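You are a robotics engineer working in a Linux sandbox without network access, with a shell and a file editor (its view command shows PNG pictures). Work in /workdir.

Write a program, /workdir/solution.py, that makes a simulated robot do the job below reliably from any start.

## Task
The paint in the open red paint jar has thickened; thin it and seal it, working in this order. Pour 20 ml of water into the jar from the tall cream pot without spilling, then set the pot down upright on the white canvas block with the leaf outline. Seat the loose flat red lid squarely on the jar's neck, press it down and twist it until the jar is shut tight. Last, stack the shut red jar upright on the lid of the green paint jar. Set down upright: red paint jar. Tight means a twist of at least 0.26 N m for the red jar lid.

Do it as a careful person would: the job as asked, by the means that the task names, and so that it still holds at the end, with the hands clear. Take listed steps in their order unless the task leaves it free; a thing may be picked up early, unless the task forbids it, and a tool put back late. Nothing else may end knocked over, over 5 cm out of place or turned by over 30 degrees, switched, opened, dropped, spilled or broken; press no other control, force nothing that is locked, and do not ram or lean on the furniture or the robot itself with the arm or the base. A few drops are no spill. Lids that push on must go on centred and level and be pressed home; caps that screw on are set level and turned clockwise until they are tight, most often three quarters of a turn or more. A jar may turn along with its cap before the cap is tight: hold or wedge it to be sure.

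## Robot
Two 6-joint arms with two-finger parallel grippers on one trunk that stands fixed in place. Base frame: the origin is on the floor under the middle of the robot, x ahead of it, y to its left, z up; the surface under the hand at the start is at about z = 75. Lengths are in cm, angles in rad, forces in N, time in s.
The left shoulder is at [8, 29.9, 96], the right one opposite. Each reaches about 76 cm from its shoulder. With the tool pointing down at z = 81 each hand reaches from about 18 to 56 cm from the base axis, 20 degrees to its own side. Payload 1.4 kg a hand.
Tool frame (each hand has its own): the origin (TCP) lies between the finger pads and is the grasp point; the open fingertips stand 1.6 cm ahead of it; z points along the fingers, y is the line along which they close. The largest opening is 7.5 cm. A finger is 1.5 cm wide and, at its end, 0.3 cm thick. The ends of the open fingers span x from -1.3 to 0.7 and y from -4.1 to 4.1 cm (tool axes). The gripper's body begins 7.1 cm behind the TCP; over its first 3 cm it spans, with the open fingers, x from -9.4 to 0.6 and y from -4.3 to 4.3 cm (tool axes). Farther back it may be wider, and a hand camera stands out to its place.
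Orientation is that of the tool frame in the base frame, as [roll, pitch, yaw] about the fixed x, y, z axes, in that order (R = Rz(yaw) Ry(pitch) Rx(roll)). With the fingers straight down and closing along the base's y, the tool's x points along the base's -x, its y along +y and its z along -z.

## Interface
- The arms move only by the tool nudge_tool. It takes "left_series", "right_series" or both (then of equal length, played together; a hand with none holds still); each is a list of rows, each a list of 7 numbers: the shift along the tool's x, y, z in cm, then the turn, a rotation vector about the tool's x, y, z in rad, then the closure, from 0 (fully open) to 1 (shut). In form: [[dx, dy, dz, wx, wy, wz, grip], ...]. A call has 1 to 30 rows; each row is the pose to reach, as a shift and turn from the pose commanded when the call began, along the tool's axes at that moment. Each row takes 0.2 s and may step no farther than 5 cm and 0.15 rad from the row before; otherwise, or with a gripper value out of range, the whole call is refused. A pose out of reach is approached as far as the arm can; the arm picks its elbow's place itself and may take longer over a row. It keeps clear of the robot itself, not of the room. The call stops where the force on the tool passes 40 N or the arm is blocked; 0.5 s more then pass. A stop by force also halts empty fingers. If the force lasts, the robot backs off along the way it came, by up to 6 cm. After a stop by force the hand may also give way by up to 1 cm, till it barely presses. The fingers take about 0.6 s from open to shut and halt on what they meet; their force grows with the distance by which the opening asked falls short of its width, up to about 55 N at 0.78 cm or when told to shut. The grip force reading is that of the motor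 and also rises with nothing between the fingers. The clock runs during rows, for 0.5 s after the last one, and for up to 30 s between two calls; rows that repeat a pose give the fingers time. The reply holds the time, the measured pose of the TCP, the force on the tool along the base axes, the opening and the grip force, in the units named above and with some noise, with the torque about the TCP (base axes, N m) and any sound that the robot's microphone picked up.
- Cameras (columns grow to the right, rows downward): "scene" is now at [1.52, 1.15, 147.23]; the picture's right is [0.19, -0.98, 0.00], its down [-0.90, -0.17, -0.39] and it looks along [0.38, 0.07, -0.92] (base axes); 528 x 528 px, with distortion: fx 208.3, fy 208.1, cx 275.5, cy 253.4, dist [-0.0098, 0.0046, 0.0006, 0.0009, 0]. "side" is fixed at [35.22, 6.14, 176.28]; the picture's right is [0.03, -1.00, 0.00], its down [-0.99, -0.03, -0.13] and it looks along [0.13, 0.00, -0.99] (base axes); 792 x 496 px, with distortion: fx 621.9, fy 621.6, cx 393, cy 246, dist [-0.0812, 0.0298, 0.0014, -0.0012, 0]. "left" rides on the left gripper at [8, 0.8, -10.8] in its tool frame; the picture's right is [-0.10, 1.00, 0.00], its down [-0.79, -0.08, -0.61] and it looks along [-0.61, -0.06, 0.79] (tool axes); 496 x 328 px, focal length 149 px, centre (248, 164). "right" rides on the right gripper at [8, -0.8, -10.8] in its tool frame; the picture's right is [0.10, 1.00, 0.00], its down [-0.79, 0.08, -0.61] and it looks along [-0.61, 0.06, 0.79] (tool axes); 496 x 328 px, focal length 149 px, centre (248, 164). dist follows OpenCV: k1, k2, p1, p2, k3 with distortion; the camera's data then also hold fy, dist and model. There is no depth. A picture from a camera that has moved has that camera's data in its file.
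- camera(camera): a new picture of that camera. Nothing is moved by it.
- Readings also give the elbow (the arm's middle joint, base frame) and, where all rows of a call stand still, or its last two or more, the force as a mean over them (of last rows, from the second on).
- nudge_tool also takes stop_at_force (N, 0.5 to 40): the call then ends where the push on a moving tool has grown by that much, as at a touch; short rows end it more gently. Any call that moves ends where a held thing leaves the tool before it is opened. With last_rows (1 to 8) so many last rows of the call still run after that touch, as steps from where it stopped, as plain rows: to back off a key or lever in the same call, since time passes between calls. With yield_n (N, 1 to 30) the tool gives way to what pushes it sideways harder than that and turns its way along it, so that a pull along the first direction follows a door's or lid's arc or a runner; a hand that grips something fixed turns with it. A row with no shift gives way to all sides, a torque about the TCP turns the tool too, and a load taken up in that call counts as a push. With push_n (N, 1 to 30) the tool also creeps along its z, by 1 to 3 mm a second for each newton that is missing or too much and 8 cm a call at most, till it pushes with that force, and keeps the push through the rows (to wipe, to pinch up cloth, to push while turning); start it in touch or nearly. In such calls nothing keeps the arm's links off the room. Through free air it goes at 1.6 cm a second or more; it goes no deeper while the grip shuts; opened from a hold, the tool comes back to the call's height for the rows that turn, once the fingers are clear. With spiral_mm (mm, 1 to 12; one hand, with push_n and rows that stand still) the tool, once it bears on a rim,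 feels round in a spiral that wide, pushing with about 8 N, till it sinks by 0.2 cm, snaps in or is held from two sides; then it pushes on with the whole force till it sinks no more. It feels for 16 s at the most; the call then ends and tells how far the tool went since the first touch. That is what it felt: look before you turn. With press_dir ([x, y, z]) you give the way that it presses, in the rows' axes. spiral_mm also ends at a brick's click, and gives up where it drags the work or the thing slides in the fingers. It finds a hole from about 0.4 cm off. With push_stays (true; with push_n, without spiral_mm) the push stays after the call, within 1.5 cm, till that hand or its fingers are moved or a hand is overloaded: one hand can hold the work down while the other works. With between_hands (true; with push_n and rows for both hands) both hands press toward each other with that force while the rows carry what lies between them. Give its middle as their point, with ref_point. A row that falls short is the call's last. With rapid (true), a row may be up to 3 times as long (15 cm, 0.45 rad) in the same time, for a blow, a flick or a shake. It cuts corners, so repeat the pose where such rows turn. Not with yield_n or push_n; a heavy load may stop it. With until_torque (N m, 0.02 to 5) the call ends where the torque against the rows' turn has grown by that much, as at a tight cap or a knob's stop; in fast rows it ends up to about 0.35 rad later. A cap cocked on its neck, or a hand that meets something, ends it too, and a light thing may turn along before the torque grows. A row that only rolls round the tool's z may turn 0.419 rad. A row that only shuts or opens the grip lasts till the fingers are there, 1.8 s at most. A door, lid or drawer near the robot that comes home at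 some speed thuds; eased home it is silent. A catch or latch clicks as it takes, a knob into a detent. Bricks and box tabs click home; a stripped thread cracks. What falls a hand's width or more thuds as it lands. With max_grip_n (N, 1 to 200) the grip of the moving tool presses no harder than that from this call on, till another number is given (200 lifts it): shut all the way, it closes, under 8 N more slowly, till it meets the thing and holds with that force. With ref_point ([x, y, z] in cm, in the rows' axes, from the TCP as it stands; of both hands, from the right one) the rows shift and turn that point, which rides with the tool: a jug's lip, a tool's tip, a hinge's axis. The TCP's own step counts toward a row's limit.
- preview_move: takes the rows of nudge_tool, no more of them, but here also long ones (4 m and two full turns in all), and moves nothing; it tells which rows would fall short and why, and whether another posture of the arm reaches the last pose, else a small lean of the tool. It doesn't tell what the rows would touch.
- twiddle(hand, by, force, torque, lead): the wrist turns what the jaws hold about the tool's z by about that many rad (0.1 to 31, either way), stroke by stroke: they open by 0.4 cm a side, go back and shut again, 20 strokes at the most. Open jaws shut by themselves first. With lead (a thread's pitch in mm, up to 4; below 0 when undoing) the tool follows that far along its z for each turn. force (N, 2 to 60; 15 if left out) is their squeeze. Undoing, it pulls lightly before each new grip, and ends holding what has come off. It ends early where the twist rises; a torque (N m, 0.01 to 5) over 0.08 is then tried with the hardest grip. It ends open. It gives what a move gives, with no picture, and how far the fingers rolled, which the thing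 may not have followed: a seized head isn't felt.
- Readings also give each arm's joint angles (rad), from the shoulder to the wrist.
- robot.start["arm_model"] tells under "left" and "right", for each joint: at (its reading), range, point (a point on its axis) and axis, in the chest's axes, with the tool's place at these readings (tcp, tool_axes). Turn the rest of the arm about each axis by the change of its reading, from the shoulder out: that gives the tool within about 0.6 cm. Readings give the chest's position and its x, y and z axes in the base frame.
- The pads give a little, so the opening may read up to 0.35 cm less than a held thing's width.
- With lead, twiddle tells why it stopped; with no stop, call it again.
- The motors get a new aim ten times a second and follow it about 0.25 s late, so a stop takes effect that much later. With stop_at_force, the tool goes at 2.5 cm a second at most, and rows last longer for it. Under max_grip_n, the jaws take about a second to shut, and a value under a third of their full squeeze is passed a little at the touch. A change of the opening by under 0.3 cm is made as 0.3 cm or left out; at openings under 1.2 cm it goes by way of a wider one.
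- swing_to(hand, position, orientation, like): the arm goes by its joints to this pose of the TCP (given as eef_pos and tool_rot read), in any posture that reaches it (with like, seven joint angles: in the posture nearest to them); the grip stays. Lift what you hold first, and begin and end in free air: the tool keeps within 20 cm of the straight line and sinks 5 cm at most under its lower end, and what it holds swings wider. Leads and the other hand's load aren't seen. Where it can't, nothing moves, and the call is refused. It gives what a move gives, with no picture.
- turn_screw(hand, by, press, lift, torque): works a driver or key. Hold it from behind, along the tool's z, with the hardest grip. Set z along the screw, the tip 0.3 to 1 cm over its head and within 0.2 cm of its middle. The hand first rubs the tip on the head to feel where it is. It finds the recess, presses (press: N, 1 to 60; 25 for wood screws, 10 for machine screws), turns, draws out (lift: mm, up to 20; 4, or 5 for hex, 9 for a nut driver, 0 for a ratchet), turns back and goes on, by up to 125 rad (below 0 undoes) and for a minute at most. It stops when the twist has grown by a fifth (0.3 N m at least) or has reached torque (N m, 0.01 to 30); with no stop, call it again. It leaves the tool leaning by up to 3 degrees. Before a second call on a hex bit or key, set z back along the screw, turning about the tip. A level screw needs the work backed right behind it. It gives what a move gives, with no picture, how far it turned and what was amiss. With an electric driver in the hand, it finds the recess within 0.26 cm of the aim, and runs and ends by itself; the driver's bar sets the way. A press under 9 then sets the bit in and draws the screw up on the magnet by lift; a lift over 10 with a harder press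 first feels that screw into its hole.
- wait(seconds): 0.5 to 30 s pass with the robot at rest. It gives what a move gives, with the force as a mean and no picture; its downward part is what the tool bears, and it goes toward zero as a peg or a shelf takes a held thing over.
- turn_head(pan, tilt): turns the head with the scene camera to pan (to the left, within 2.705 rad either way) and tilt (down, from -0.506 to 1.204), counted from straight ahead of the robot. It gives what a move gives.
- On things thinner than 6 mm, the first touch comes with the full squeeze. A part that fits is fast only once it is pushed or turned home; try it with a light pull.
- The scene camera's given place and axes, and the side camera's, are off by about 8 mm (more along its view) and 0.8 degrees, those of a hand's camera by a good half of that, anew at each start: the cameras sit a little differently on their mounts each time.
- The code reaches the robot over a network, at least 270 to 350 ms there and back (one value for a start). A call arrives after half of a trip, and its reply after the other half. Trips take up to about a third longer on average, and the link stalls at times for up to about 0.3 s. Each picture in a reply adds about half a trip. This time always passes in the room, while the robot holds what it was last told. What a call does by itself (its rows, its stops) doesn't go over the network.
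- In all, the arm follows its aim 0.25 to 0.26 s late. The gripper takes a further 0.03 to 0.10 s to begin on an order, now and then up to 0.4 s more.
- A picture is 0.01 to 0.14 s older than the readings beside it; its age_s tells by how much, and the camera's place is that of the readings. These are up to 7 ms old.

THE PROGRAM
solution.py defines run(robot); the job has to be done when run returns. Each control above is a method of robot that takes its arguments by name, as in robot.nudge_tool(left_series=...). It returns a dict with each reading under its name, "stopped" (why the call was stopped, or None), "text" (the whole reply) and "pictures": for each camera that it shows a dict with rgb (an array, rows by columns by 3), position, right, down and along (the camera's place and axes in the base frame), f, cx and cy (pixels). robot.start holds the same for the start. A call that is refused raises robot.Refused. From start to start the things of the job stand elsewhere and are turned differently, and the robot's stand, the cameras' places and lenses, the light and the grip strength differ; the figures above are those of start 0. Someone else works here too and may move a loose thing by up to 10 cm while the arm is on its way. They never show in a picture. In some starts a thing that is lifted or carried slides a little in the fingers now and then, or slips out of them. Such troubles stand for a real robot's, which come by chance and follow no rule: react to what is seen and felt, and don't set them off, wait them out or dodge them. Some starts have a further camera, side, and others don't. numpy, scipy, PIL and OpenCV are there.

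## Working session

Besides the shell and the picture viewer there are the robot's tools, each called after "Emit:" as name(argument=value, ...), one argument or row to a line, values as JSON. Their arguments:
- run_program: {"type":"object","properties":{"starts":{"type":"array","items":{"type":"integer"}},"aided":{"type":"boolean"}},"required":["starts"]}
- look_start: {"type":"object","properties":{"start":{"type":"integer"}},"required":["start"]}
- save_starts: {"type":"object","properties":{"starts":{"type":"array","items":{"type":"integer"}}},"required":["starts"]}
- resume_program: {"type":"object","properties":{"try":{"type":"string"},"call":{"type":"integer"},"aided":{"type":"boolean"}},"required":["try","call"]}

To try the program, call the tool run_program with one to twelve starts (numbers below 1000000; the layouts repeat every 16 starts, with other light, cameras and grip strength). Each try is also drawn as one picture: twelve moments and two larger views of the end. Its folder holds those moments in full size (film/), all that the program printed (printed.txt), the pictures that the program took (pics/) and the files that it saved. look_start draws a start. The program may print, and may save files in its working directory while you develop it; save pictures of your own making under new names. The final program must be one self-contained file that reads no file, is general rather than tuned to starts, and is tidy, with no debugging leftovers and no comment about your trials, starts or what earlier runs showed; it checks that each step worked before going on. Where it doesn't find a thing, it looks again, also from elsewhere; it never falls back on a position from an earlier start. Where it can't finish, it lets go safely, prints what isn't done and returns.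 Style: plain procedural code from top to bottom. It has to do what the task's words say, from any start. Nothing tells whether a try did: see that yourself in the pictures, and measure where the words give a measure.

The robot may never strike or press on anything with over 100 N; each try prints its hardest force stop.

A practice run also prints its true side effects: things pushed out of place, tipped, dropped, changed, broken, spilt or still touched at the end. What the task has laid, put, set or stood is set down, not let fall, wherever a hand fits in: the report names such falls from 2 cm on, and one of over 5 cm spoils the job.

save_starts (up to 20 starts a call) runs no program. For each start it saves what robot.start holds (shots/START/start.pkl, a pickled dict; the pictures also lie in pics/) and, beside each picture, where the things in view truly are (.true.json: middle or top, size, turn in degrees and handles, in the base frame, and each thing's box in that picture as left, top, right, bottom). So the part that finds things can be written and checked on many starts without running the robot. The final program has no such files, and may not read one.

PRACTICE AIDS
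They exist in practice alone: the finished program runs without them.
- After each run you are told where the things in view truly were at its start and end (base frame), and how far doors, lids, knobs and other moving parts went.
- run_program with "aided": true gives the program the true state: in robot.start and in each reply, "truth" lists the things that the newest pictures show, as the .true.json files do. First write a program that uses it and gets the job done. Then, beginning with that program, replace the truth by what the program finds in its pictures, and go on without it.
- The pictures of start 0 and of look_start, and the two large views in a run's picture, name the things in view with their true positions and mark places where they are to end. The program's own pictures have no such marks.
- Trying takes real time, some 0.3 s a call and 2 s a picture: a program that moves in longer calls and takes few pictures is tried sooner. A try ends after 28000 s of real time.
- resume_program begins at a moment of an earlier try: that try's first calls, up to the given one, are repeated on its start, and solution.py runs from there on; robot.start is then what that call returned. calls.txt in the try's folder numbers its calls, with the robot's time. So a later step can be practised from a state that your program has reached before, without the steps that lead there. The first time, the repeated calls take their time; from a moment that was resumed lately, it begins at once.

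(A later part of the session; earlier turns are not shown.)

Emit:
run_program(
  starts=[804,1001,1002,1003,1004,1005,1006,1007,1008,1009,1010,1011],
  aided=true,
)

```text
start 804: the program ran to its end; ended at 885 s after 488 calls; force stops 0; side effects: none; picture: runs/087_start804/film.png
truly, at the start (base frame, cm): brush pot middle [50.0, -11.3, 80.0], turned 180.0 degrees; red paint jar middle [50.8, -2.9, 78.0], turned -106.0 degrees; leaf canvas block middle [52.6, -31.5, 75.8], turned 122.0 degrees; green paint jar middle [63.0, -5.3, 78.0], turned -45.0 degrees; red jar lid middle [42.0, 2.7, 75.7], turned 180.0 degrees; green jar lid middle [63.0, -5.3, 80.6], turned -45.0 degrees
truly, at the end (base frame, cm): brush pot middle [52.7, -31.5, 81.6], turned 159.0 degrees; red paint jar middle [63.0, -5.6, 84.3], turned 96.0 degrees; leaf canvas block middle [52.6, -31.5, 75.8], turned 122.0 degrees; green paint jar middle [63.0, -5.3, 78.0], turned -45.0 degrees
truly, parts that move: bottle side tripod leg turns from 0 (shut) to 72 (open) degrees: -0 at the start, -0 to -0 on the way, -0 at the end; camera swivel turns from -90 (shut) to 90 (open) degrees: -0 at the start, -0 to -0 on the way, -0 at the end; camera head turns from -30 (shut) to 30 (open) degrees: -0 at the start, -0 to -0 on the way, -0 at the end; back tripod leg turns from 0 (shut) to 72 (open) degrees: -0 at the start, -0 to -0 on the way, -0 at the end
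#214 poured 20 ml
#449 the lid is tight: 0.70 N m read
#488 done

start 1001: the program ran to its end; ended at 612 s after 292 calls; force stops 0; side effects: jar red/cap is still touched; picture: runs/087_start1001/film.png
truly, at the start (base frame, cm): brush pot middle [33.3, -2.4, 80.0], turned 160.0 degrees; red paint jar middle [51.6, 23.0, 78.0], turned -49.0 degrees; leaf canvas block middle [37.5, -29.0, 75.8], turned -156.0 degrees; green paint jar middle [54.3, 2.0, 78.0], turned -45.0 degrees; red jar lid middle [33.3, 10.0, 75.7], turned 180.0 degrees; green jar lid middle [54.3, 2.0, 80.6], turned -45.0 degrees; yellow jar lid middle [64.3, 0.8, 80.6], turned -36.0 degrees
truly, at the end (base frame, cm): brush pot middle [37.3, -29.1, 81.6], turned 132.0 degrees; red paint jar middle [44.4, 16.6, 87.1], turned -96.0 degrees; leaf canvas block middle [37.5, -29.0, 75.8], turned -156.0 degrees; green paint jar middle [54.3, 2.0, 78.0], turned -45.0 degrees; red jar lid middle [44.4, 16.6, 89.7], turned -47.0 degrees; green jar lid middle [54.3, 2.0, 80.6], turned -45.0 degrees; yellow jar lid middle [64.3, 0.8, 80.6], turned -36.0 degrees; yellow paint jar middle [64.3, 0.8, 78.0], turned -36.0 degrees; flower canvas block middle [84.0, 23.0, 75.8], turned -87.0 degrees; blue round brush middle [77.5, 42.0, 75.5], turned -175.0 degrees; sponge middle [58.0, 57.0, 76.6]
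truly, parts that move: bottle side tripod leg turns from 0 (shut) to 72 (open) degrees: -0 at the start, -0 to -0 on the way, -0 at the end
#174 poured 20 ml
#289 the lid is tight: 0.61 N m read
#290   [290] right hand out of reach, approached as far as the arm can : row 9 (row 9: the arm would meet the other arm; short by 0.7 cm and 0.0 rad)
#290 the right arm fell short
#290 the right hand has no clear way to [ 22. -44.  98.]
#291   [291] left hand out of reach, approached as far as the arm can : row 2 (row 2: the arm would meet the other arm; short by 0.4 cm and 0.035 rad)
#291 the left arm fell short
#292   [292] left hand out of reach, approached as far as the arm can : row 2 (row 2: the arm would meet the other arm; short by 0.5 cm and 0.052 rad)
#292 the left arm fell short
#292 the left hand has no clear way to [41.9  2.4 83.2]
#292 the right hand has no clear way to [ 22. -44.  98.]
#292 the left hand has no clear way to [41.9  2.4 83.2]
#292 the left hand has no clear way to [41.9  2.4 83.2]
#292 the left hand has no clear way to [41.9  2.4 83.2]
#292 the right hand has no clear way to [ 22. -44.  98.]
#292 the left hand has no clear way to [41.9  2.4 83.2]
#292 the left hand has no clear way to [41.9  2.4 83.2]
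#292 the left hand has no clear way to [41.9  2.4 83.2]
#292 the right hand has no clear way to [ 22. -44.  98.]
#292 the left hand has no clear way to [41.9  2.4 83.2]
#292 the left hand has no clear way to [41.9  2.4 83.2]
#292 the left hand has no clear way to [41.9  2.4 83.2]
#292 the right hand has no clear way to [ 22. -44.  98.]
#292 the left hand has no clear way to [41.9  2.4 83.2]
#292 the left hand has no clear way to [41.9  2.4 83.2]
#292 the left hand has no clear way to [41.9  2.4 83.2]
#292 the right hand has no clear way to [ 22. -44.  98.]
#292 the left hand has no clear way to [41.9  2.4 83.2]
#292 the left hand has no clear way to [41.9  2.4 83.2]
#292 the left hand has no clear way to [41.9  2.4 83.2]
#292 the right hand has no clear way to [ 22. -44.  98.]
#292 the left hand has no clear way to [41.9  2.4 83.2]
#292 the left hand has no clear way to [41.9  2.4 83.2]
#292 the left hand has no clear way to [41.9  2.4 83.2]
#292 the right hand has no clear way to [ 22. -44.  98.]
#292 the left hand has no clear way to [41.9  2.4 83.2]
#292 the left hand has no clear way to [41.9  2.4 83.2]
#292 the right hand has no clear way to [ 22. -44.  98.]
#292 the left hand has no clear way to [41.9  2.4 83.2]
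#292 the left hand has no clear way to [41.9  2.4 83.2]
#292 not done: shutting the red jar tight; stacking the red jar on the green jar

start 1002: the program ran to its end; ended at 672 s after 332 calls; force stops 0; side effects: none; picture: runs/087_start1002/film.png
truly, at the start (base frame, cm): brush pot middle [40.4, -3.0, 80.0], turned 59.0 degrees; red paint jar middle [43.6, 17.9, 78.0], turned 1.0 degrees; leaf canvas block middle [37.9, -21.8, 75.8], turned -123.0 degrees; green paint jar middle [61.1, 2.0, 78.0], turned -45.0 degrees; red jar lid middle [40.1, 10.0, 75.7], turned 180.0 degrees; framed basket painting middle [60.6, -69.3, 101.9], turned 144.0 degrees; green jar lid middle [61.1, 2.0, 80.6], turned -45.0 degrees
truly, at the end (base frame, cm): brush pot middle [37.9, -21.9, 81.6], turned -3.0 degrees; red paint jar middle [61.5, 2.0, 84.3], turned -96.0 degrees; leaf canvas block middle [37.9, -21.8, 75.8], turned -123.0 degrees; green paint jar middle [61.1, 2.0, 78.0], turned -45.0 degrees; sponge middle [53.0, 57.0, 76.6]
truly, parts that move: bottle side tripod leg turns from 0 (shut) to 72 (open) degrees: -0 at the start, -0 to -0 on the way, -0 at the end
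#167 poured 19 ml
#298 the lid is tight: 0.88 N m read
#332 done

start 1003: the program ran to its end; ended at 655 s after 320 calls; force stops 0; side effects: none; picture: runs/087_start1003/film.png
truly, at the start (base frame, cm): brush pot middle [41.6, 1.4, 80.0], turned -5.0 degrees; red paint jar middle [45.4, 32.7, 78.0], turned -100.0 degrees; leaf canvas block middle [40.0, -12.0, 75.8], turned -172.0 degrees; green paint jar middle [58.0, 19.4, 78.0], turned -45.0 degrees; red jar lid middle [37.0, 27.4, 75.7], turned -180.0 degrees; juice cup middle [68.6, -21.0, 79.9], turned 180.0 degrees; green jar lid middle [58.0, 19.4, 80.6], turned -45.0 degrees; water bottle middle [78.2, -30.6, 89.4], turned 158.0 degrees; green bottle cap middle [78.2, -30.6, 103.3], turned 158.0 degrees; bottle side tripod leg middle [77.2, -48.8, 76.3], turned to -0.0 degrees (shut 0.0, open 72.0)
truly, at the end (base frame, cm): brush pot middle [40.9, -11.6, 81.6], turned -84.0 degrees; red paint jar middle [57.8, 19.5, 84.3], turned 162.0 degrees; leaf canvas block middle [40.0, -12.0, 75.8], turned -172.0 degrees; green paint jar middle [58.0, 19.4, 78.0], turned -45.0 degrees; sponge middle [58.0, 57.0, 76.6]
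truly, parts that move: bottle side tripod leg turns from 0 (shut) to 72 (open) degrees: -0 at the start, -0 to -0 on the way, -0 at the end; ink pad lid turns from 0 (shut) to 175 (open) degrees: 175 at the start, 175 to 175 on the way, 175 at the end
#160 poured 21 ml
#282 the lid is tight: 0.60 N m read
#320 done

start 1004: the program ran to its end; ended at 612 s after 304 calls; force stops 0; side effects: none; picture: runs/087_start1004/film.png
truly, at the start (base frame, cm): brush pot middle [31.9, -29.8, 80.0], turned 38.0 degrees; red paint jar middle [46.6, -4.5, 78.0], turned 93.0 degrees; leaf canvas block middle [20.4, -44.3, 75.8], turned -178.0 degrees; green paint jar middle [42.8, -32.2, 78.0], turned -90.0 degrees; green jar lid middle [42.8, -32.2, 80.6], turned -90.0 degrees; yellow jar lid middle [49.0, -40.1, 80.6], turned -81.0 degrees; juice cup middle [30.2, -59.9, 79.9], turned 135.0 degrees; yellow paint jar middle [49.0, -40.1, 78.0], turned -81.0 degrees; green bottle cap middle [30.2, -73.4, 103.3], turned 113.0 degrees; water bottle middle [30.2, -73.4, 89.4], turned 113.0 degrees; red jar lid middle [33.6, -11.7, 75.7], turned 135.0 degrees
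truly, at the end (base frame, cm): brush pot middle [23.1, -45.4, 81.6], turned -119.0 degrees; red paint jar middle [43.0, -32.2, 84.3], turned -43.0 degrees; leaf canvas block middle [20.4, -44.4, 75.8], turned -178.0 degrees; green paint jar middle [42.8, -32.2, 78.0], turned -90.0 degrees; red jar lid middle [43.0, -32.2, 87.0], turned -85.0 degrees; juice cup middle [30.2, -59.9, 79.9], turned 135.0 degrees; green jar lid middle [42.8, -32.2, 80.6], turned -90.0 degrees; green bottle cap middle [30.2, -73.4, 103.3], turned 113.0 degrees; yellow jar lid middle [49.0, -40.1, 80.6], turned -81.0 degrees; water bottle middle [30.2, -73.4, 89.4], turned 113.0 degrees; yellow paint jar middle [49.0, -40.1, 78.0], turned -81.0 degrees
truly, parts that move: bottle side tripod leg turns from 0 (shut) to 72 (open) degrees: -0 at the start, -0 to -0 on the way, -0 at the end; camera swivel turns from -90 (shut) to 90 (open) degrees: -0 at the start, -0 to -0 on the way, -0 at the end; camera head turns from -30 (shut) to 30 (open) degrees: -0 at the start, -0 to -0 on the way, -0 at the end
#139 poured 20 ml
#286 the lid is tight: 0.65 N m read
#304 done

start 1005: the program ran to its end; ended at 675 s after 338 calls; force stops 0; side effects: none; picture: runs/087_start1005/film.png
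truly, at the start (base frame, cm): brush pot middle [40.4, -11.2, 80.0], turned -41.0 degrees; red paint jar middle [37.1, 8.5, 78.0], turned -173.0 degrees; leaf canvas block middle [34.2, -31.2, 75.8], turned 76.0 degrees; green paint jar middle [58.0, -9.3, 78.0], turned -45.0 degrees; red jar lid middle [37.0, -1.3, 75.7], turned -180.0 degrees; green jar lid middle [58.0, -9.3, 80.6], turned -45.0 degrees
truly, at the end (base frame, cm): brush pot middle [34.1, -31.5, 81.6], turned -61.0 degrees; red paint jar middle [58.2, -9.3, 84.3], turned -53.0 degrees; leaf canvas block middle [34.2, -31.2, 75.8], turned 76.0 degrees; green paint jar middle [58.0, -9.3, 78.0], turned -45.0 degrees; sponge middle [58.0, 57.0, 76.6]
truly, parts that move: bottle side tripod leg turns from 0 (shut) to 72 (open) degrees: -0 at the start, -0 to -0 on the way, -0 at the end
#135 poured 19 ml
#298 the lid is tight: 0.74 N m read
#338 done

start 1006: the program ran to its end; ended at 657 s after 303 calls; force stops 0; side effects: none; picture: runs/087_start1006/film.png
truly, at the start (base frame, cm): brush pot middle [32.0, 7.7, 80.0], turned 104.0 degrees; red paint jar middle [43.8, 24.2, 78.0], turned -60.0 degrees; leaf canvas block middle [41.8, -18.3, 75.8], turned -36.0 degrees; green paint jar middle [53.0, 11.0, 78.0], turned -45.0 degrees; juice cup middle [63.6, -21.0, 79.9], turned 180.0 degrees; red jar lid middle [32.0, 19.0, 75.7], turned -180.0 degrees; water bottle middle [73.2, -30.6, 89.4], turned 158.0 degrees; green jar lid middle [53.0, 11.0, 80.6], turned -45.0 degrees; green bottle cap middle [73.2, -30.6, 103.3], turned 158.0 degrees; bottle side tripod leg middle [72.2, -48.8, 76.3], turned to -0.0 degrees (shut 0.0, open 72.0); camera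 swivel middle [75.1, -52.0, 92.4], turned to -0.0 degrees (shut -90.0, open 90.0); stick camera middle [75.1, -52.1, 83.7], turned 158.0 degrees; camera head middle [75.1, -52.0, 94.7], turned to -0.0 degrees (shut -30.0, open 30.0); yellow jar lid middle [63.0, 9.8, 80.6], turned -36.0 degrees; pink rinse cup middle [81.9, -41.0, 80.0], turned -180.0 degrees; back tripod leg middle [74.1, -56.2, 76.3], turned to -0.0 degrees (shut 0.0, open 72.0)
truly, at the end (base frame, cm): brush pot middle [41.5, -18.0, 81.6], turned 47.0 degrees; red paint jar middle [53.0, 11.2, 84.3], turned -177.0 degrees; leaf canvas block middle [41.8, -18.3, 75.8], turned -36.0 degrees; green paint jar middle [53.0, 11.0, 78.0], turned -45.0 degrees; sponge middle [53.0, 57.0, 76.6]
truly, parts that move: bottle side tripod leg turns from 0 (shut) to 72 (open) degrees: -0 at the start, -0 to -0 on the way, -0 at the end; camera swivel turns from -90 (shut) to 90 (open) degrees: -0 at the start, -0 to -0 on the way, -0 at the end; camera head turns from -30 (shut) to 30 (open) degrees: -0 at the start, -0 to -0 on the way, -0 at the end; back tripod leg turns from 0 (shut) to 72 (open) degrees: -0 at the start, -0 to -0 on the way, -0 at the end
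#165 poured 20 ml
#266 the lid is tight: 0.93 N m read
#303 done

start 1007: the program ran to its end; ended at 673 s after 332 calls; force stops 0; side effects: none; picture: runs/087_start1007/film.png
truly, at the start (base frame, cm): brush pot middle [40.3, -5.9, 80.0], turned 102.0 degrees; red paint jar middle [48.9, 38.1, 78.0], turned -134.0 degrees; leaf canvas block middle [46.4, -21.8, 75.8], turned 88.0 degrees; green paint jar middle [58.0, 11.4, 78.0], turned -45.0 degrees; red jar lid middle [37.0, 19.4, 75.7], turned -180.0 degrees; juice cup middle [68.6, -16.0, 79.9], turned 180.0 degrees; water bottle middle [78.2, -25.6, 89.4], turned 158.0 degrees; green bottle cap middle [78.2, -25.6, 103.3], turned 158.0 degrees; bottle side tripod leg middle [77.2, -43.8, 76.3], turned to -0.0 degrees (shut 0.0, open 72.0); green jar lid middle [58.0, 11.4, 80.6], turned -45.0 degrees; camera swivel middle [80.1, -47.0, 92.4], turned to -0.0 degrees (shut -90.0, open 90.0); stick camera middle [80.1, -47.1, 83.7], turned 158.0 degrees; camera head middle [80.1, -47.0, 94.7], turned to -0.0 degrees (shut -30.0, open 30.0); framed basket painting middle [65.7, -64.2, 101.9], turned 144.0 degrees
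truly, at the end (base frame, cm): brush pot middle [46.3, -21.7, 81.6], turned 62.0 degrees; red paint jar middle [58.1, 11.5, 84.3], turned -160.0 degrees; leaf canvas block middle [46.4, -21.8, 75.8], turned 88.0 degrees; green paint jar middle [58.0, 11.4, 78.0], turned -45.0 degrees
truly, parts that move: bottle side tripod leg turns from 0 (shut) to 72 (open) degrees: -0 at the start, -0 to -0 on the way, -0 at the end; camera swivel turns from -90 (shut) to 90 (open) degrees: -0 at the start, -0 to -0 on the way, -0 at the end; camera head turns from -30 (shut) to 30 (open) degrees: -0 at the start, -0 to -0 on the way, -0 at the end; ink pad lid turns from 0 (shut) to 175 (open) degrees: 175 at the start, 175 to 175 on the way, 175 at the end
#177 poured 23 ml
#178 the level shows 23 ml instead of 20 ml
#298 the lid is tight: 0.65 N m read
#332 done

start 1008: the program ran to its end; ended at 755 s after 372 calls; force stops 0; side effects: none; picture: runs/087_start1008/film.png
truly, at the start (base frame, cm): brush pot middle [50.1, 9.2, 80.0], turned -2.0 degrees; red paint jar middle [53.0, 31.9, 78.0], turned -171.0 degrees; leaf canvas block middle [42.8, -15.1, 75.8], turned 84.0 degrees; green paint jar middle [63.0, 11.8, 78.0], turned -45.0 degrees; red jar lid middle [42.0, 19.8, 75.7], turned -180.0 degrees; juice cup middle [73.6, -16.0, 79.9], turned 180.0 degrees; green jar lid middle [63.0, 11.8, 80.6], turned -45.0 degrees; water bottle middle [83.2, -25.6, 89.4], turned 158.0 degrees
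truly, at the end (base frame, cm): brush pot middle [43.9, -14.9, 81.6], turned -30.0 degrees; red paint jar middle [63.6, 11.7, 84.3], turned 137.0 degrees; leaf canvas block middle [42.8, -15.1, 75.8], turned 84.0 degrees; green paint jar middle [63.0, 11.8, 78.0], turned -45.0 degrees
#105 the pot has slid by 2.8 cm between the fingers
#217 poured 19 ml
#333 the lid is tight: 0.70 N m read
#372 done

start 1009: the program ran to its end; ended at 630 s after 316 calls; force stops 0; side effects: none; picture: runs/087_start1009/film.png
truly, at the start (base frame, cm): brush pot middle [30.3, -20.0, 80.0], turned -130.0 degrees; red paint jar middle [41.3, -1.4, 78.0], turned 88.0 degrees; leaf canvas block middle [18.9, -45.2, 75.8], turned -121.0 degrees; green paint jar middle [37.4, -27.5, 78.0], turned -90.0 degrees; green jar lid middle [37.4, -27.5, 80.6], turned -90.0 degrees; yellow jar lid middle [43.6, -35.4, 80.6], turned -81.0 degrees; yellow paint jar middle [43.6, -35.4, 78.0], turned -81.0 degrees; red jar lid middle [28.2, -7.0, 75.7], turned 135.0 degrees; juice cup middle [37.2, -59.9, 79.9], turned 135.0 degrees
truly, at the end (base frame, cm): brush pot middle [18.4, -48.4, 81.6], turned 129.0 degrees; red paint jar middle [37.3, -27.6, 84.3], turned 171.0 degrees; leaf canvas block middle [18.9, -45.2, 75.8], turned -122.0 degrees; green paint jar middle [37.4, -27.5, 78.0], turned -90.0 degrees; red jar lid middle [37.3, -27.6, 87.0], turned 54.0 degrees; green jar lid middle [37.4, -27.5, 80.6], turned -90.0 degrees; juice cup middle [37.2, -59.9, 79.9], turned 135.0 degrees; yellow jar lid middle [43.6, -35.4, 80.6], turned -81.0 degrees; yellow paint jar middle [43.6, -35.4, 78.0], turned -81.0 degrees; water bottle middle [37.2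, -73.4, 89.4], turned 113.0 degrees
truly, parts that move: bottle side tripod leg turns from 0 (shut) to 72 (open) degrees: -0 at the start, -0 to -0 on the way, -0 at the end; camera swivel turns from -90 (shut) to 90 (open) degrees: -0 at the start, -0 to -0 on the way, -0 at the end; back tripod leg turns from 0 (shut) to 72 (open) degrees: -0 at the start, -0 to -0 on the way, -0 at the end
#143 poured 21 ml
#301 the lid is tight: 0.73 N m read
#316 done

start 1010: the program ran to its end; ended at 647 s after 323 calls; force stops 0; side effects: none; picture: runs/087_start1010/film.png
truly, at the start (base frame, cm): brush pot middle [43.5, -4.1, 80.0], turned 79.0 degrees; red paint jar middle [46.0, 14.7, 78.0], turned -15.0 degrees; leaf canvas block middle [39.4, -16.4, 75.8], turned -179.0 degrees; green paint jar middle [61.8, -3.0, 78.0], turned -45.0 degrees; red jar lid middle [40.8, 5.0, 75.7], turned 180.0 degrees; green jar lid middle [61.8, -3.0, 80.6], turned -45.0 degrees; framed basket painting middle [60.6, -74.3, 101.9], turned 144.0 degrees
truly, at the end (base frame, cm): brush pot middle [39.1, -16.9, 81.6], turned 117.0 degrees; red paint jar middle [61.7, -3.4, 84.3], turned -176.0 degrees; leaf canvas block middle [39.4, -16.4, 75.8], turned -179.0 degrees; green paint jar middle [61.8, -3.0, 78.0], turned -45.0 degrees; sponge middle [53.0, 52.0, 76.6]
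#161 poured 20 ml
#288 the lid is tight: 0.73 N m read
#323 done

start 1011: the program ran to its end; ended at 739 s after 369 calls; force stops 0; side effects: none; picture: runs/087_start1011/film.png
truly, at the start (base frame, cm): brush pot middle [40.4, 2.7, 80.0], turned -126.0 degrees; red paint jar middle [38.9, 24.0, 78.0], turned 12.0 degrees; leaf canvas block middle [40.0, -16.9, 75.8], turned -168.0 degrees; green paint jar middle [59.6, 7.0, 78.0], turned -45.0 degrees; juice cup middle [63.6, -16.0, 79.9], turned 180.0 degrees; red jar lid middle [38.6, 15.0, 75.7], turned -180.0 degrees; water bottle middle [73.2, -25.6, 89.4], turned 158.0 degrees; green bottle cap middle [73.2, -25.6, 103.3], turned 158.0 degrees; bottle side tripod leg middle [72.2, -43.8, 76.3], turned to -0.0 degrees (shut 0.0, open 72.0); camera swivel middle [75.1, -47.0, 92.4], turned to -0.0 degrees (shut -90.0, open 90.0); stick camera middle [75.1, -47.1, 83.7], turned 158.0 degrees; camera head middle [75.1, -47.0, 94.7], turned to -0.0 degrees (shut -30.0, open 30.0); green jar lid middle [59.6, 7.0, 80.6], turned -45.0 degrees; back tripod leg middle [74.1, -51.2, 76.3], turned to -0.0 degrees (shut 0.0, open 72.0); table easel middle [64.8, -64.3, 95.8], turned 144.0 degrees; framed basket painting middle [60.7, -64.2, 101.9], turned 144.0 degrees
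truly, at the end (base frame, cm): brush pot middle [39.9, -17.0, 81.6], turned -117.0 degrees; red paint jar middle [60.0, 7.0, 84.3], turned -178.0 degrees; leaf canvas block middle [40.0, -16.9, 75.8], turned -168.0 degrees; green paint jar middle [59.6, 7.0, 78.0], turned -45.0 degrees; sponge middle [53.0, 62.0, 76.6]; framed basket painting middle [60.7, -64.2, 101.9], turned 144.0 degrees
truly, parts that move: bottle side tripod leg turns from 0 (shut) to 72 (open) degrees: -0 at the start, -0 to -0 on the way, -0 at the end; camera swivel turns from -90 (shut) to 90 (open) degrees: -0 at the start, -0 to -0 on the way, -0 at the end; camera head turns from -30 (shut) to 30 (open) degrees: -0 at the start, -0 to -0 on the way, -0 at the end; back tripod leg turns from 0 (shut) to 72 (open) degrees: -0 at the start, -0 to -0 on the way, -0 at the end
#194 poured 19 ml
#327 the lid is tight: 0.69 N m read
#369 done
```

```bash
cd /workdir/dev && wc -l p*.py && cat p8_seal.py && cat p9_run.py
```

```text
  303 p1_arm.py
  172 p2_cam.py
   85 p3_find.py
  173 p4_plan.py
  221 p5_hand.py
  204 p6_survey.py
   86 p7_pour.py
  110 p8_gauge.py
  171 p8_seal.py
  154 p9_run.py
 1679 total


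# ---------------------------------------------------------------- shutting the jar

SEAT = 4.9                                  # the height of the shut lid's lower edge over the jar's foot
STROKE = np.linspace(1.7, -1.7, 7)          # the hand's headings in a clockwise stroke, from the arm's bearing
TIGHT = 0.6                                 # N m to be read: the twist asked for, the wrists' friction and a reserve


def twist_merits(arm, feet):
    """Merits of making a whole stroke on the lid of the jar at each of `feet`."""
    headings = heading_of(feet - arm.base)[:, None] + STROKE
    return merits(arm, poses_at(feet[:, None] + 8 * UP, headings, np.pi / 2), solids(JAR, LID), LID.opening)


def take_lid():
    """Take the lid from above, with a hand that can twist it on.  Lid and jar are moved first where that needs it."""
    load = lid_hold() if world.capped else make_load(LID, np.pi / 2, LID.grip)
    for _ in range(3):
        holds = {arm.name: handholds(arm, load, [load.thing.foot])[0] for arm in world.arms}
        arms = [arm for arm in nearest_arms(JAR.foot) if holds[arm.name].max() > 0]
        for arm in arms:
            if twist_merits(arm, JAR.foot[None])[0] > 1.1 and meeting(arm):
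                pick_up(arm, load, HEADINGS[holds[arm.name].argmax()])
                return arm
        spots = [spot for arm in arms or nearest_arms(JAR.foot) for spot in work_spots(arm)
                 if twist_merits(arm, spot[None])[0] > 1.5]
        if spots:
            bring(JAR if arms else load.thing, spots[:20])
    raise Trouble("no hand reaches both the lid and the jar from above")


def touch_down(arm, pose):
    """Lower the held lid from just over a pose till it bears lightly.  Returns where its foot then is."""
    bear(arm, LID.weight)
    glide(arm, np.r_[pose_of(arm)[:2], pose[2] + 0.5, pose[3:]], moved(pose, up=0.5), speed=3)
    settle(arm, moved(pose, up=0.5), within=0.1, tries=2)
    glide(arm, moved(pose, up=-0.1), speed=1.5)
    bear(arm, -4)
    print(f"touch {pose_of(arm)[:3] - pose[:3]}")  #DEV
    return carried_foot(arm)


def find_mouth(arm):
    """Where the jar's mouth is, from the red ring that shows beside the lid while that rests on the rim."""
    lid = solid(carried_foot(arm), LID.height, LID.radius)
    guess = at_height(JAR.foot, lid.foot[2] - JAR.height)
    foot, score = locate(look(arm.name), JAR, guess, reach=0.4, screens=[lid])
    print(f"mouth {foot - guess} off {lid.foot - foot} {score:.2f}")  #DEV
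    return (foot if score > 0.1 else guess) + JAR.height * UP


def seat_lid(arm):
    """Rest the lid off-centre on the jar's rim, then set it down round the middle till it sinks over the neck."""
    heading = heading_of(JAR.foot - arm.base) + STROKE[0]
    for spread in (0.07, 0.1, 0.13, 0.07, 0.16):
        view = sight(arm, JAR, poses_at(JAR.foot, heading, np.pi / 2))
        position, axes = forward(arm, arm.joints)
        foot, score = locate(view, LID, carried_foot(arm), reach=1.0)
        print(f"lid in hand {arm.load.foot} {(foot - position) @ axes} {score:.2f}")  #DEV
        if score > 0.2:
            arm.load.foot = (foot - position) @ axes
        beside = placing_pose(arm.load, JAR.foot + JAR.height * UP + 1.1 * level_way(heading), heading)
        travel(arm, moved(beside, up=2), CARRYING_SPEED)
        if abs(touch_down(arm, beside)[2] - JAR.foot[2] - JAR.height) < 0.9:
            mouth, drift = find_mouth(arm), np.zeros(3)
            for n in range(8):
                wanted = mouth + spread * np.sqrt(n) * level_way(2.4 * n)
                miss = touch_down(arm, placing_pose(arm.load, wanted - drift, heading)) - wanted
                if miss[2] < -0.4:
                    return
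                drift += 0.4 * at_height(miss, 0)
        bear(arm, LID.weight)
        glide(arm, moved(pose_of(arm), up=2), speed=3)
    raise Trouble("the lid doesn't go down over the neck")


def screw_on(arm):
    """Press the seated lid and turn it most of the way down its thread; the hand then has the jar by its lid."""
    bear(arm, -8)
    JAR.foot = at_height(carried_foot(arm), TABLE)
    poses = placing_pose(arm.load, carried_foot(arm), heading_of(JAR.foot - arm.base) + STROKE)
    arm.load.foot = arm.load.foot + (0, 0, carried_foot(arm)[2] - TABLE - 0.3)
    arm.load.thing = JAR
    set_capped(True)
    glide(arm, *poses[1:], speed=15, slack=True)
    print(f"twisted: {pose_of(arm) - poses[-1]} T {arm.torque} F {arm.force}")  #DEV
    bear(arm, 0)


def lid_hold():
    """The jar, held from above by its lid."""
    load = make_load(JAR, np.pi / 2, SEAT + LID.grip)
    load.width = 2 * LID.radius
    return load


def set_capped(capped):
    """With its lid on, the jar is one thing with it."""
    world.capped, LID.foot = capped, None
    JAR.height, JAR.rims = (SEAT + LID.height, [(LID.radius, SEAT + LID.height, SEAT, 1)]) if capped else (6.0, RING)


def meeting(capper):
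    """Where to lift the jar by its lid, and a level pose in which the other hand can then take its body; or None."""
    holder, bodies = mate_of(capper), solids(JAR)
    shifts = np.stack(choices(np.arange(-18, 19, 3), np.arange(-18, 19, 3), (9.0, 10.5, 12.0)), 1)
    for foot in JAR.foot + shifts[np.argsort(length(shifts[:, :2]) + 4 * shifts[:, 2])]:
        holds = poses_at(foot + 1.7 * UP, HEADINGS, 0.1)
        twists = placing_pose(lid_hold(), foot, HEADINGS[:, None] + (0.8, 0.35, -0.1, -0.6))
        coming = np.stack([moved(holds, back=share * APPROACH) for share in (0, 0.5, 1)], 1)
        scores = np.minimum(merits(holder, coming, bodies, FULL_OPENING) + 0.3,
                            merits(capper, twists, bodies, LID.opening))
        for n in np.argsort(-scores)[:(scores > 1.3).sum() * (map_value(world.table, foot[None])[0] > 6)]:
            others = arm_balls(capper, joints_for(capper, twists[n])[0], LID.opening).reshape(-1, 4)
            balls = arm_balls(holder, joints_for(holder, coming[n])[0], FULL_OPENING).reshape(-1, 4)
            gaps = cdist(balls[:, :3], others[:, :3]) - balls[:, 3:] - others[:, 3]
            if gaps[(balls[:, 3:] > 1.5) | (others[:, 3] > 1.5)].min() > 2:
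                waiting = arm_balls(capper, joints_for(capper, twists[n, 0])[0], LID.opening, lid_hold())
                if find_way(holder, coming[n, -1], waiting + (0, 0, 0, ARM_MARGIN + 0.5)):
                    return foot, holds[n]
    return None


def twist(capper, foot, heading):
    """Turn the lid by one stroke while the other hand holds the jar.  Returns the twist that is read at its end."""
    holder, turned, torque = mate_of(capper), 0.0, 0.0
    while turned < 1.4 and torque < TIGHT:
        turned += 0.06 if torque > 0.25 else 0.14
        glide(capper, placing_pose(capper.load, foot, heading - turned), speed=4, slack=True)
        pause()
        torque = (capper.torque[2] - holder.torque[2]) / 2
        print(f"turned {turned:.2f} twist {torque:.2f}") if torque > 0.2 or turned > 1.39 else 0  #DEV
    bear(capper, JAR.weight)
    return torque


def tighten(capper):
    """Lift the jar by its lid, hold its body with the other hand and twist till the lid is tight."""
    holder = mate_of(capper)
    set_jaws(holder, FULL_OPENING)
    place = meeting(capper)
    if not place:
        raise Trouble("the hands can't meet at the jar")
    foot, hold = place
    print(f"meeting {foot} {hold}")  #DEV
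    first = placing_pose(capper.load, foot, hold[3] + 0.8)
    capper.weight = JAR.weight
    glide(capper, moved(pose_of(capper), up=CARRYING_HEIGHT), speed=3)
    travel(capper, first, CARRYING_SPEED)
    settle(capper, first)
    travel(holder, moved(hold, back=APPROACH))
    glide(holder, moved(hold, back=4.5), speed=5)
    settle(holder, moved(hold, back=4.5))
    glide(holder, hold, speed=4)
    for _ in range(6):
        settle(holder, hold, within=0.25)
        if not grip(holder, 2 * JAR.radius):
            if holder.opening < 2 * JAR.radius:
                set_capped(False)
                capper.load, capper.weight = make_load(LID, np.pi / 2, LID.grip), LID.weight
            raise Trouble(f"the {holder.name} hand missed the jar")
        torque = twist(capper, foot, first[3])
        set_jaws(holder, FULL_OPENING)
        if torque >= TIGHT:
            print(f"the lid is tight: {torque:.2f} N m read")
            glide(holder, moved(pose_of(holder), back=APPROACH), speed=5)
            return park(holder)
        glide(capper, first, speed=12, slack=True)
        settle(capper, first)
    raise Trouble("the lid doesn't get tight")


# ---------------------------------------------------------------- the job

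def wake_up():
    """Clear the view, then find out from pictures of the table where the hands and cameras truly are."""
    for arm in world.arms:
        if pose_of(arm)[2] < 95:
            sweep_to(arm, pose_of(arm) + (-3, 0, 7, 0, 0))
        sweep_to(arm, parking_pose(arm))
    views = []
    for _ in range(2):
        views += hand_views()
        if calibrate(views):
            return align_head(overview(), views)
    raise Trouble("the pictures of the table don't agree")


def check_canvas():
    """Make sure from close by that the canvas found is the one with the leaf."""
    if not may_show_leaf(sight(nearest_arms(CANVAS.foot)[0], CANVAS), CANVAS):
        CANVAS.doubts.append((CANVAS.foot, 0.0))
        raise Trouble("that canvas shows no leaf")


def find_bare_side(arm):
    """Look at the jar from two sides for the heading of the middle of its side that has no label."""
    fits, bearing = 0, heading_of(JAR.foot - arm.base)
    for aside in (-0.8, 0.8):
        view = sight(arm, JAR, poses_at(JAR.foot, bearing + aside, 1.0))
        fits = fits + bare_side_fits(view, JAR.foot)
    JAR.yaw = heading_of(np.exp(4 * (fits - fits.max())) @ AROUND)


def ready_jar():
    """Stand the jar where it can be filled, its bare side towards the watching hand.  Returns the plan for pouring."""
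    arm = nearest_arms(JAR.foot)[0]
    for _ in range(4):
        find_bare_side(arm)
        plan = plan_pouring()
        print(f"plan {plan.pourer.name} p{plan.load.pitch} {plan.foot} {plan.ready} h {plan.heading:.2f} sw {plan.swing} side {plan.side:.2f} bare {JAR.yaw:.2f}")  #DEV
        if plan.ready:
            return plan
        arm = bring(JAR, [plan.foot], plan.side)
    raise Trouble("the jar can't be stood ready for pouring")


def thin_paint():
    if world.poured < WANTED - 2.5:
        check_canvas()
        plan = ready_jar()
        sight(plan.pourer, JAR)
        pick_up(plan.pourer, plan.load, plan.taking)
        pour(plan)
    if abs(world.poured - WANTED) > 2.5:
        print(f"the level shows {world.poured:.0f} ml instead of {WANTED:.0f} ml")


def pot_is_away():
    """Whether the pot stands wholly on the canvas."""
    inside = abs((POT.foot - CANVAS.foot) @ about(2, CANVAS.yaw))[:2] < np.subtract(CANVAS.half, POT.radius - 0.5)
    return inside.all() and not held(POT)


def put_pot_away():
    arm = nearest_arms(POT.foot)[0] if pot_is_away() else bring(POT, canvas_places())
    sight(arm, POT)
    print(f"pot on canvas at {(POT.foot - CANVAS.foot) @ about(2, CANVAS.yaw)}")  #DEV
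    if not pot_is_away():
        raise Trouble("the pot doesn't stand wholly on the canvas")


def shut_jar():
    arm = take_lid()
    if not world.capped:
        seat_lid(arm)
        screw_on(arm)
    tighten(arm)


def stack_jar():
    move = take_for(JAR, [GREEN.foot + GREEN.height * UP])
    sight(move.arm, GREEN, placing_pose(move.arm.load, move.foot, move.leaving))
    set_down(move.arm, GREEN.foot + GREEN.height * UP, move.leaving)
    sight(move.arm, JAR)
    print(f"stacked off by {JAR.foot - GREEN.foot}")  #DEV
    if length(JAR.foot[:2] - GREEN.foot[:2]) > 1.5:
        raise Trouble("the red jar doesn't stand in the middle of the green lid")


def back_off(arm):
    """Take an empty hand away from whatever it is at."""
    arm.weight = 0.0
    if arm.closure > 0 and arm.opening > 1:
        bear(arm, 0)
        set_jaws(arm, FULL_OPENING)
    if pose_of(arm)[2] < 92:
        for back, up in ((8, 0), (5, 0), (2, 4), (0, 6)):
            joints, room = joints_for(arm, moved(pose_of(arm), up, back))
            if room > 0 and clearance(arm_balls(arm, joints, arm.opening), trunk(), mate_balls(arm)) > -0.5:
                return glide(arm, moved(pose_of(arm), up, back), speed=5, slack=True)


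def put_back(arm):
    """Stand what a hand holds where it came from, or else on the nearest bare spot."""
    thing = arm.load.thing
    spots = bare_spots(thing, gap=2.0)
    bring(thing, [thing.foot, *spots[np.argsort(length(spots - thing.foot))[:15]]])


def empty_hands():
    """A step is begun anew only with nothing in the hands."""
    for arm in world.arms:
        if arm.load:
            put_back(arm)


def make_safe():
    """Put down what is held and clear both hands, the empty ones first."""
    for arm in sorted(world.arms, key=lambda arm: arm.load is not None):
        for action in (put_back, put_back) * bool(arm.load) + (back_off, park):
            try:
                if bool(arm.load) == (action is put_back):
                    action(arm)
            except (Trouble, world.robot.Refused) as trouble:
                print(trouble)


def run(robot):
    steps = [(thin_paint, "pouring 20 ml of water into the red jar", THINGS),
             (put_pot_away, "standing the pot on the leaf canvas", THINGS),
             (shut_jar, "shutting the red jar tight", [LID, JAR, GREEN]),
             (stack_jar, "stacking the red jar on the green jar", [JAR, GREEN])]
    troubles, calibrated, surveyed = 0, False, False
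    world.robot = robot
    world.left, world.right = world.arms = [make_arm(name, robot.start) for name in ("left", "right")]
    while steps and troubles < 8:
        step, _, things = steps[0]
        try:
            if not calibrated:
                wake_up()
                calibrated = True
            if not surveyed:
                empty_hands()
                survey([thing for thing in things if not (thing is LID and world.capped)])
                surveyed = True
            step()
            steps.pop(0)
        except (Trouble, robot.Refused) as trouble:
            print(trouble)
            troubles, surveyed = troubles + 1, False
            make_safe()
    make_safe()
    print("not done: " + "; ".join(text for _, text, _ in steps) if steps else "done")
```

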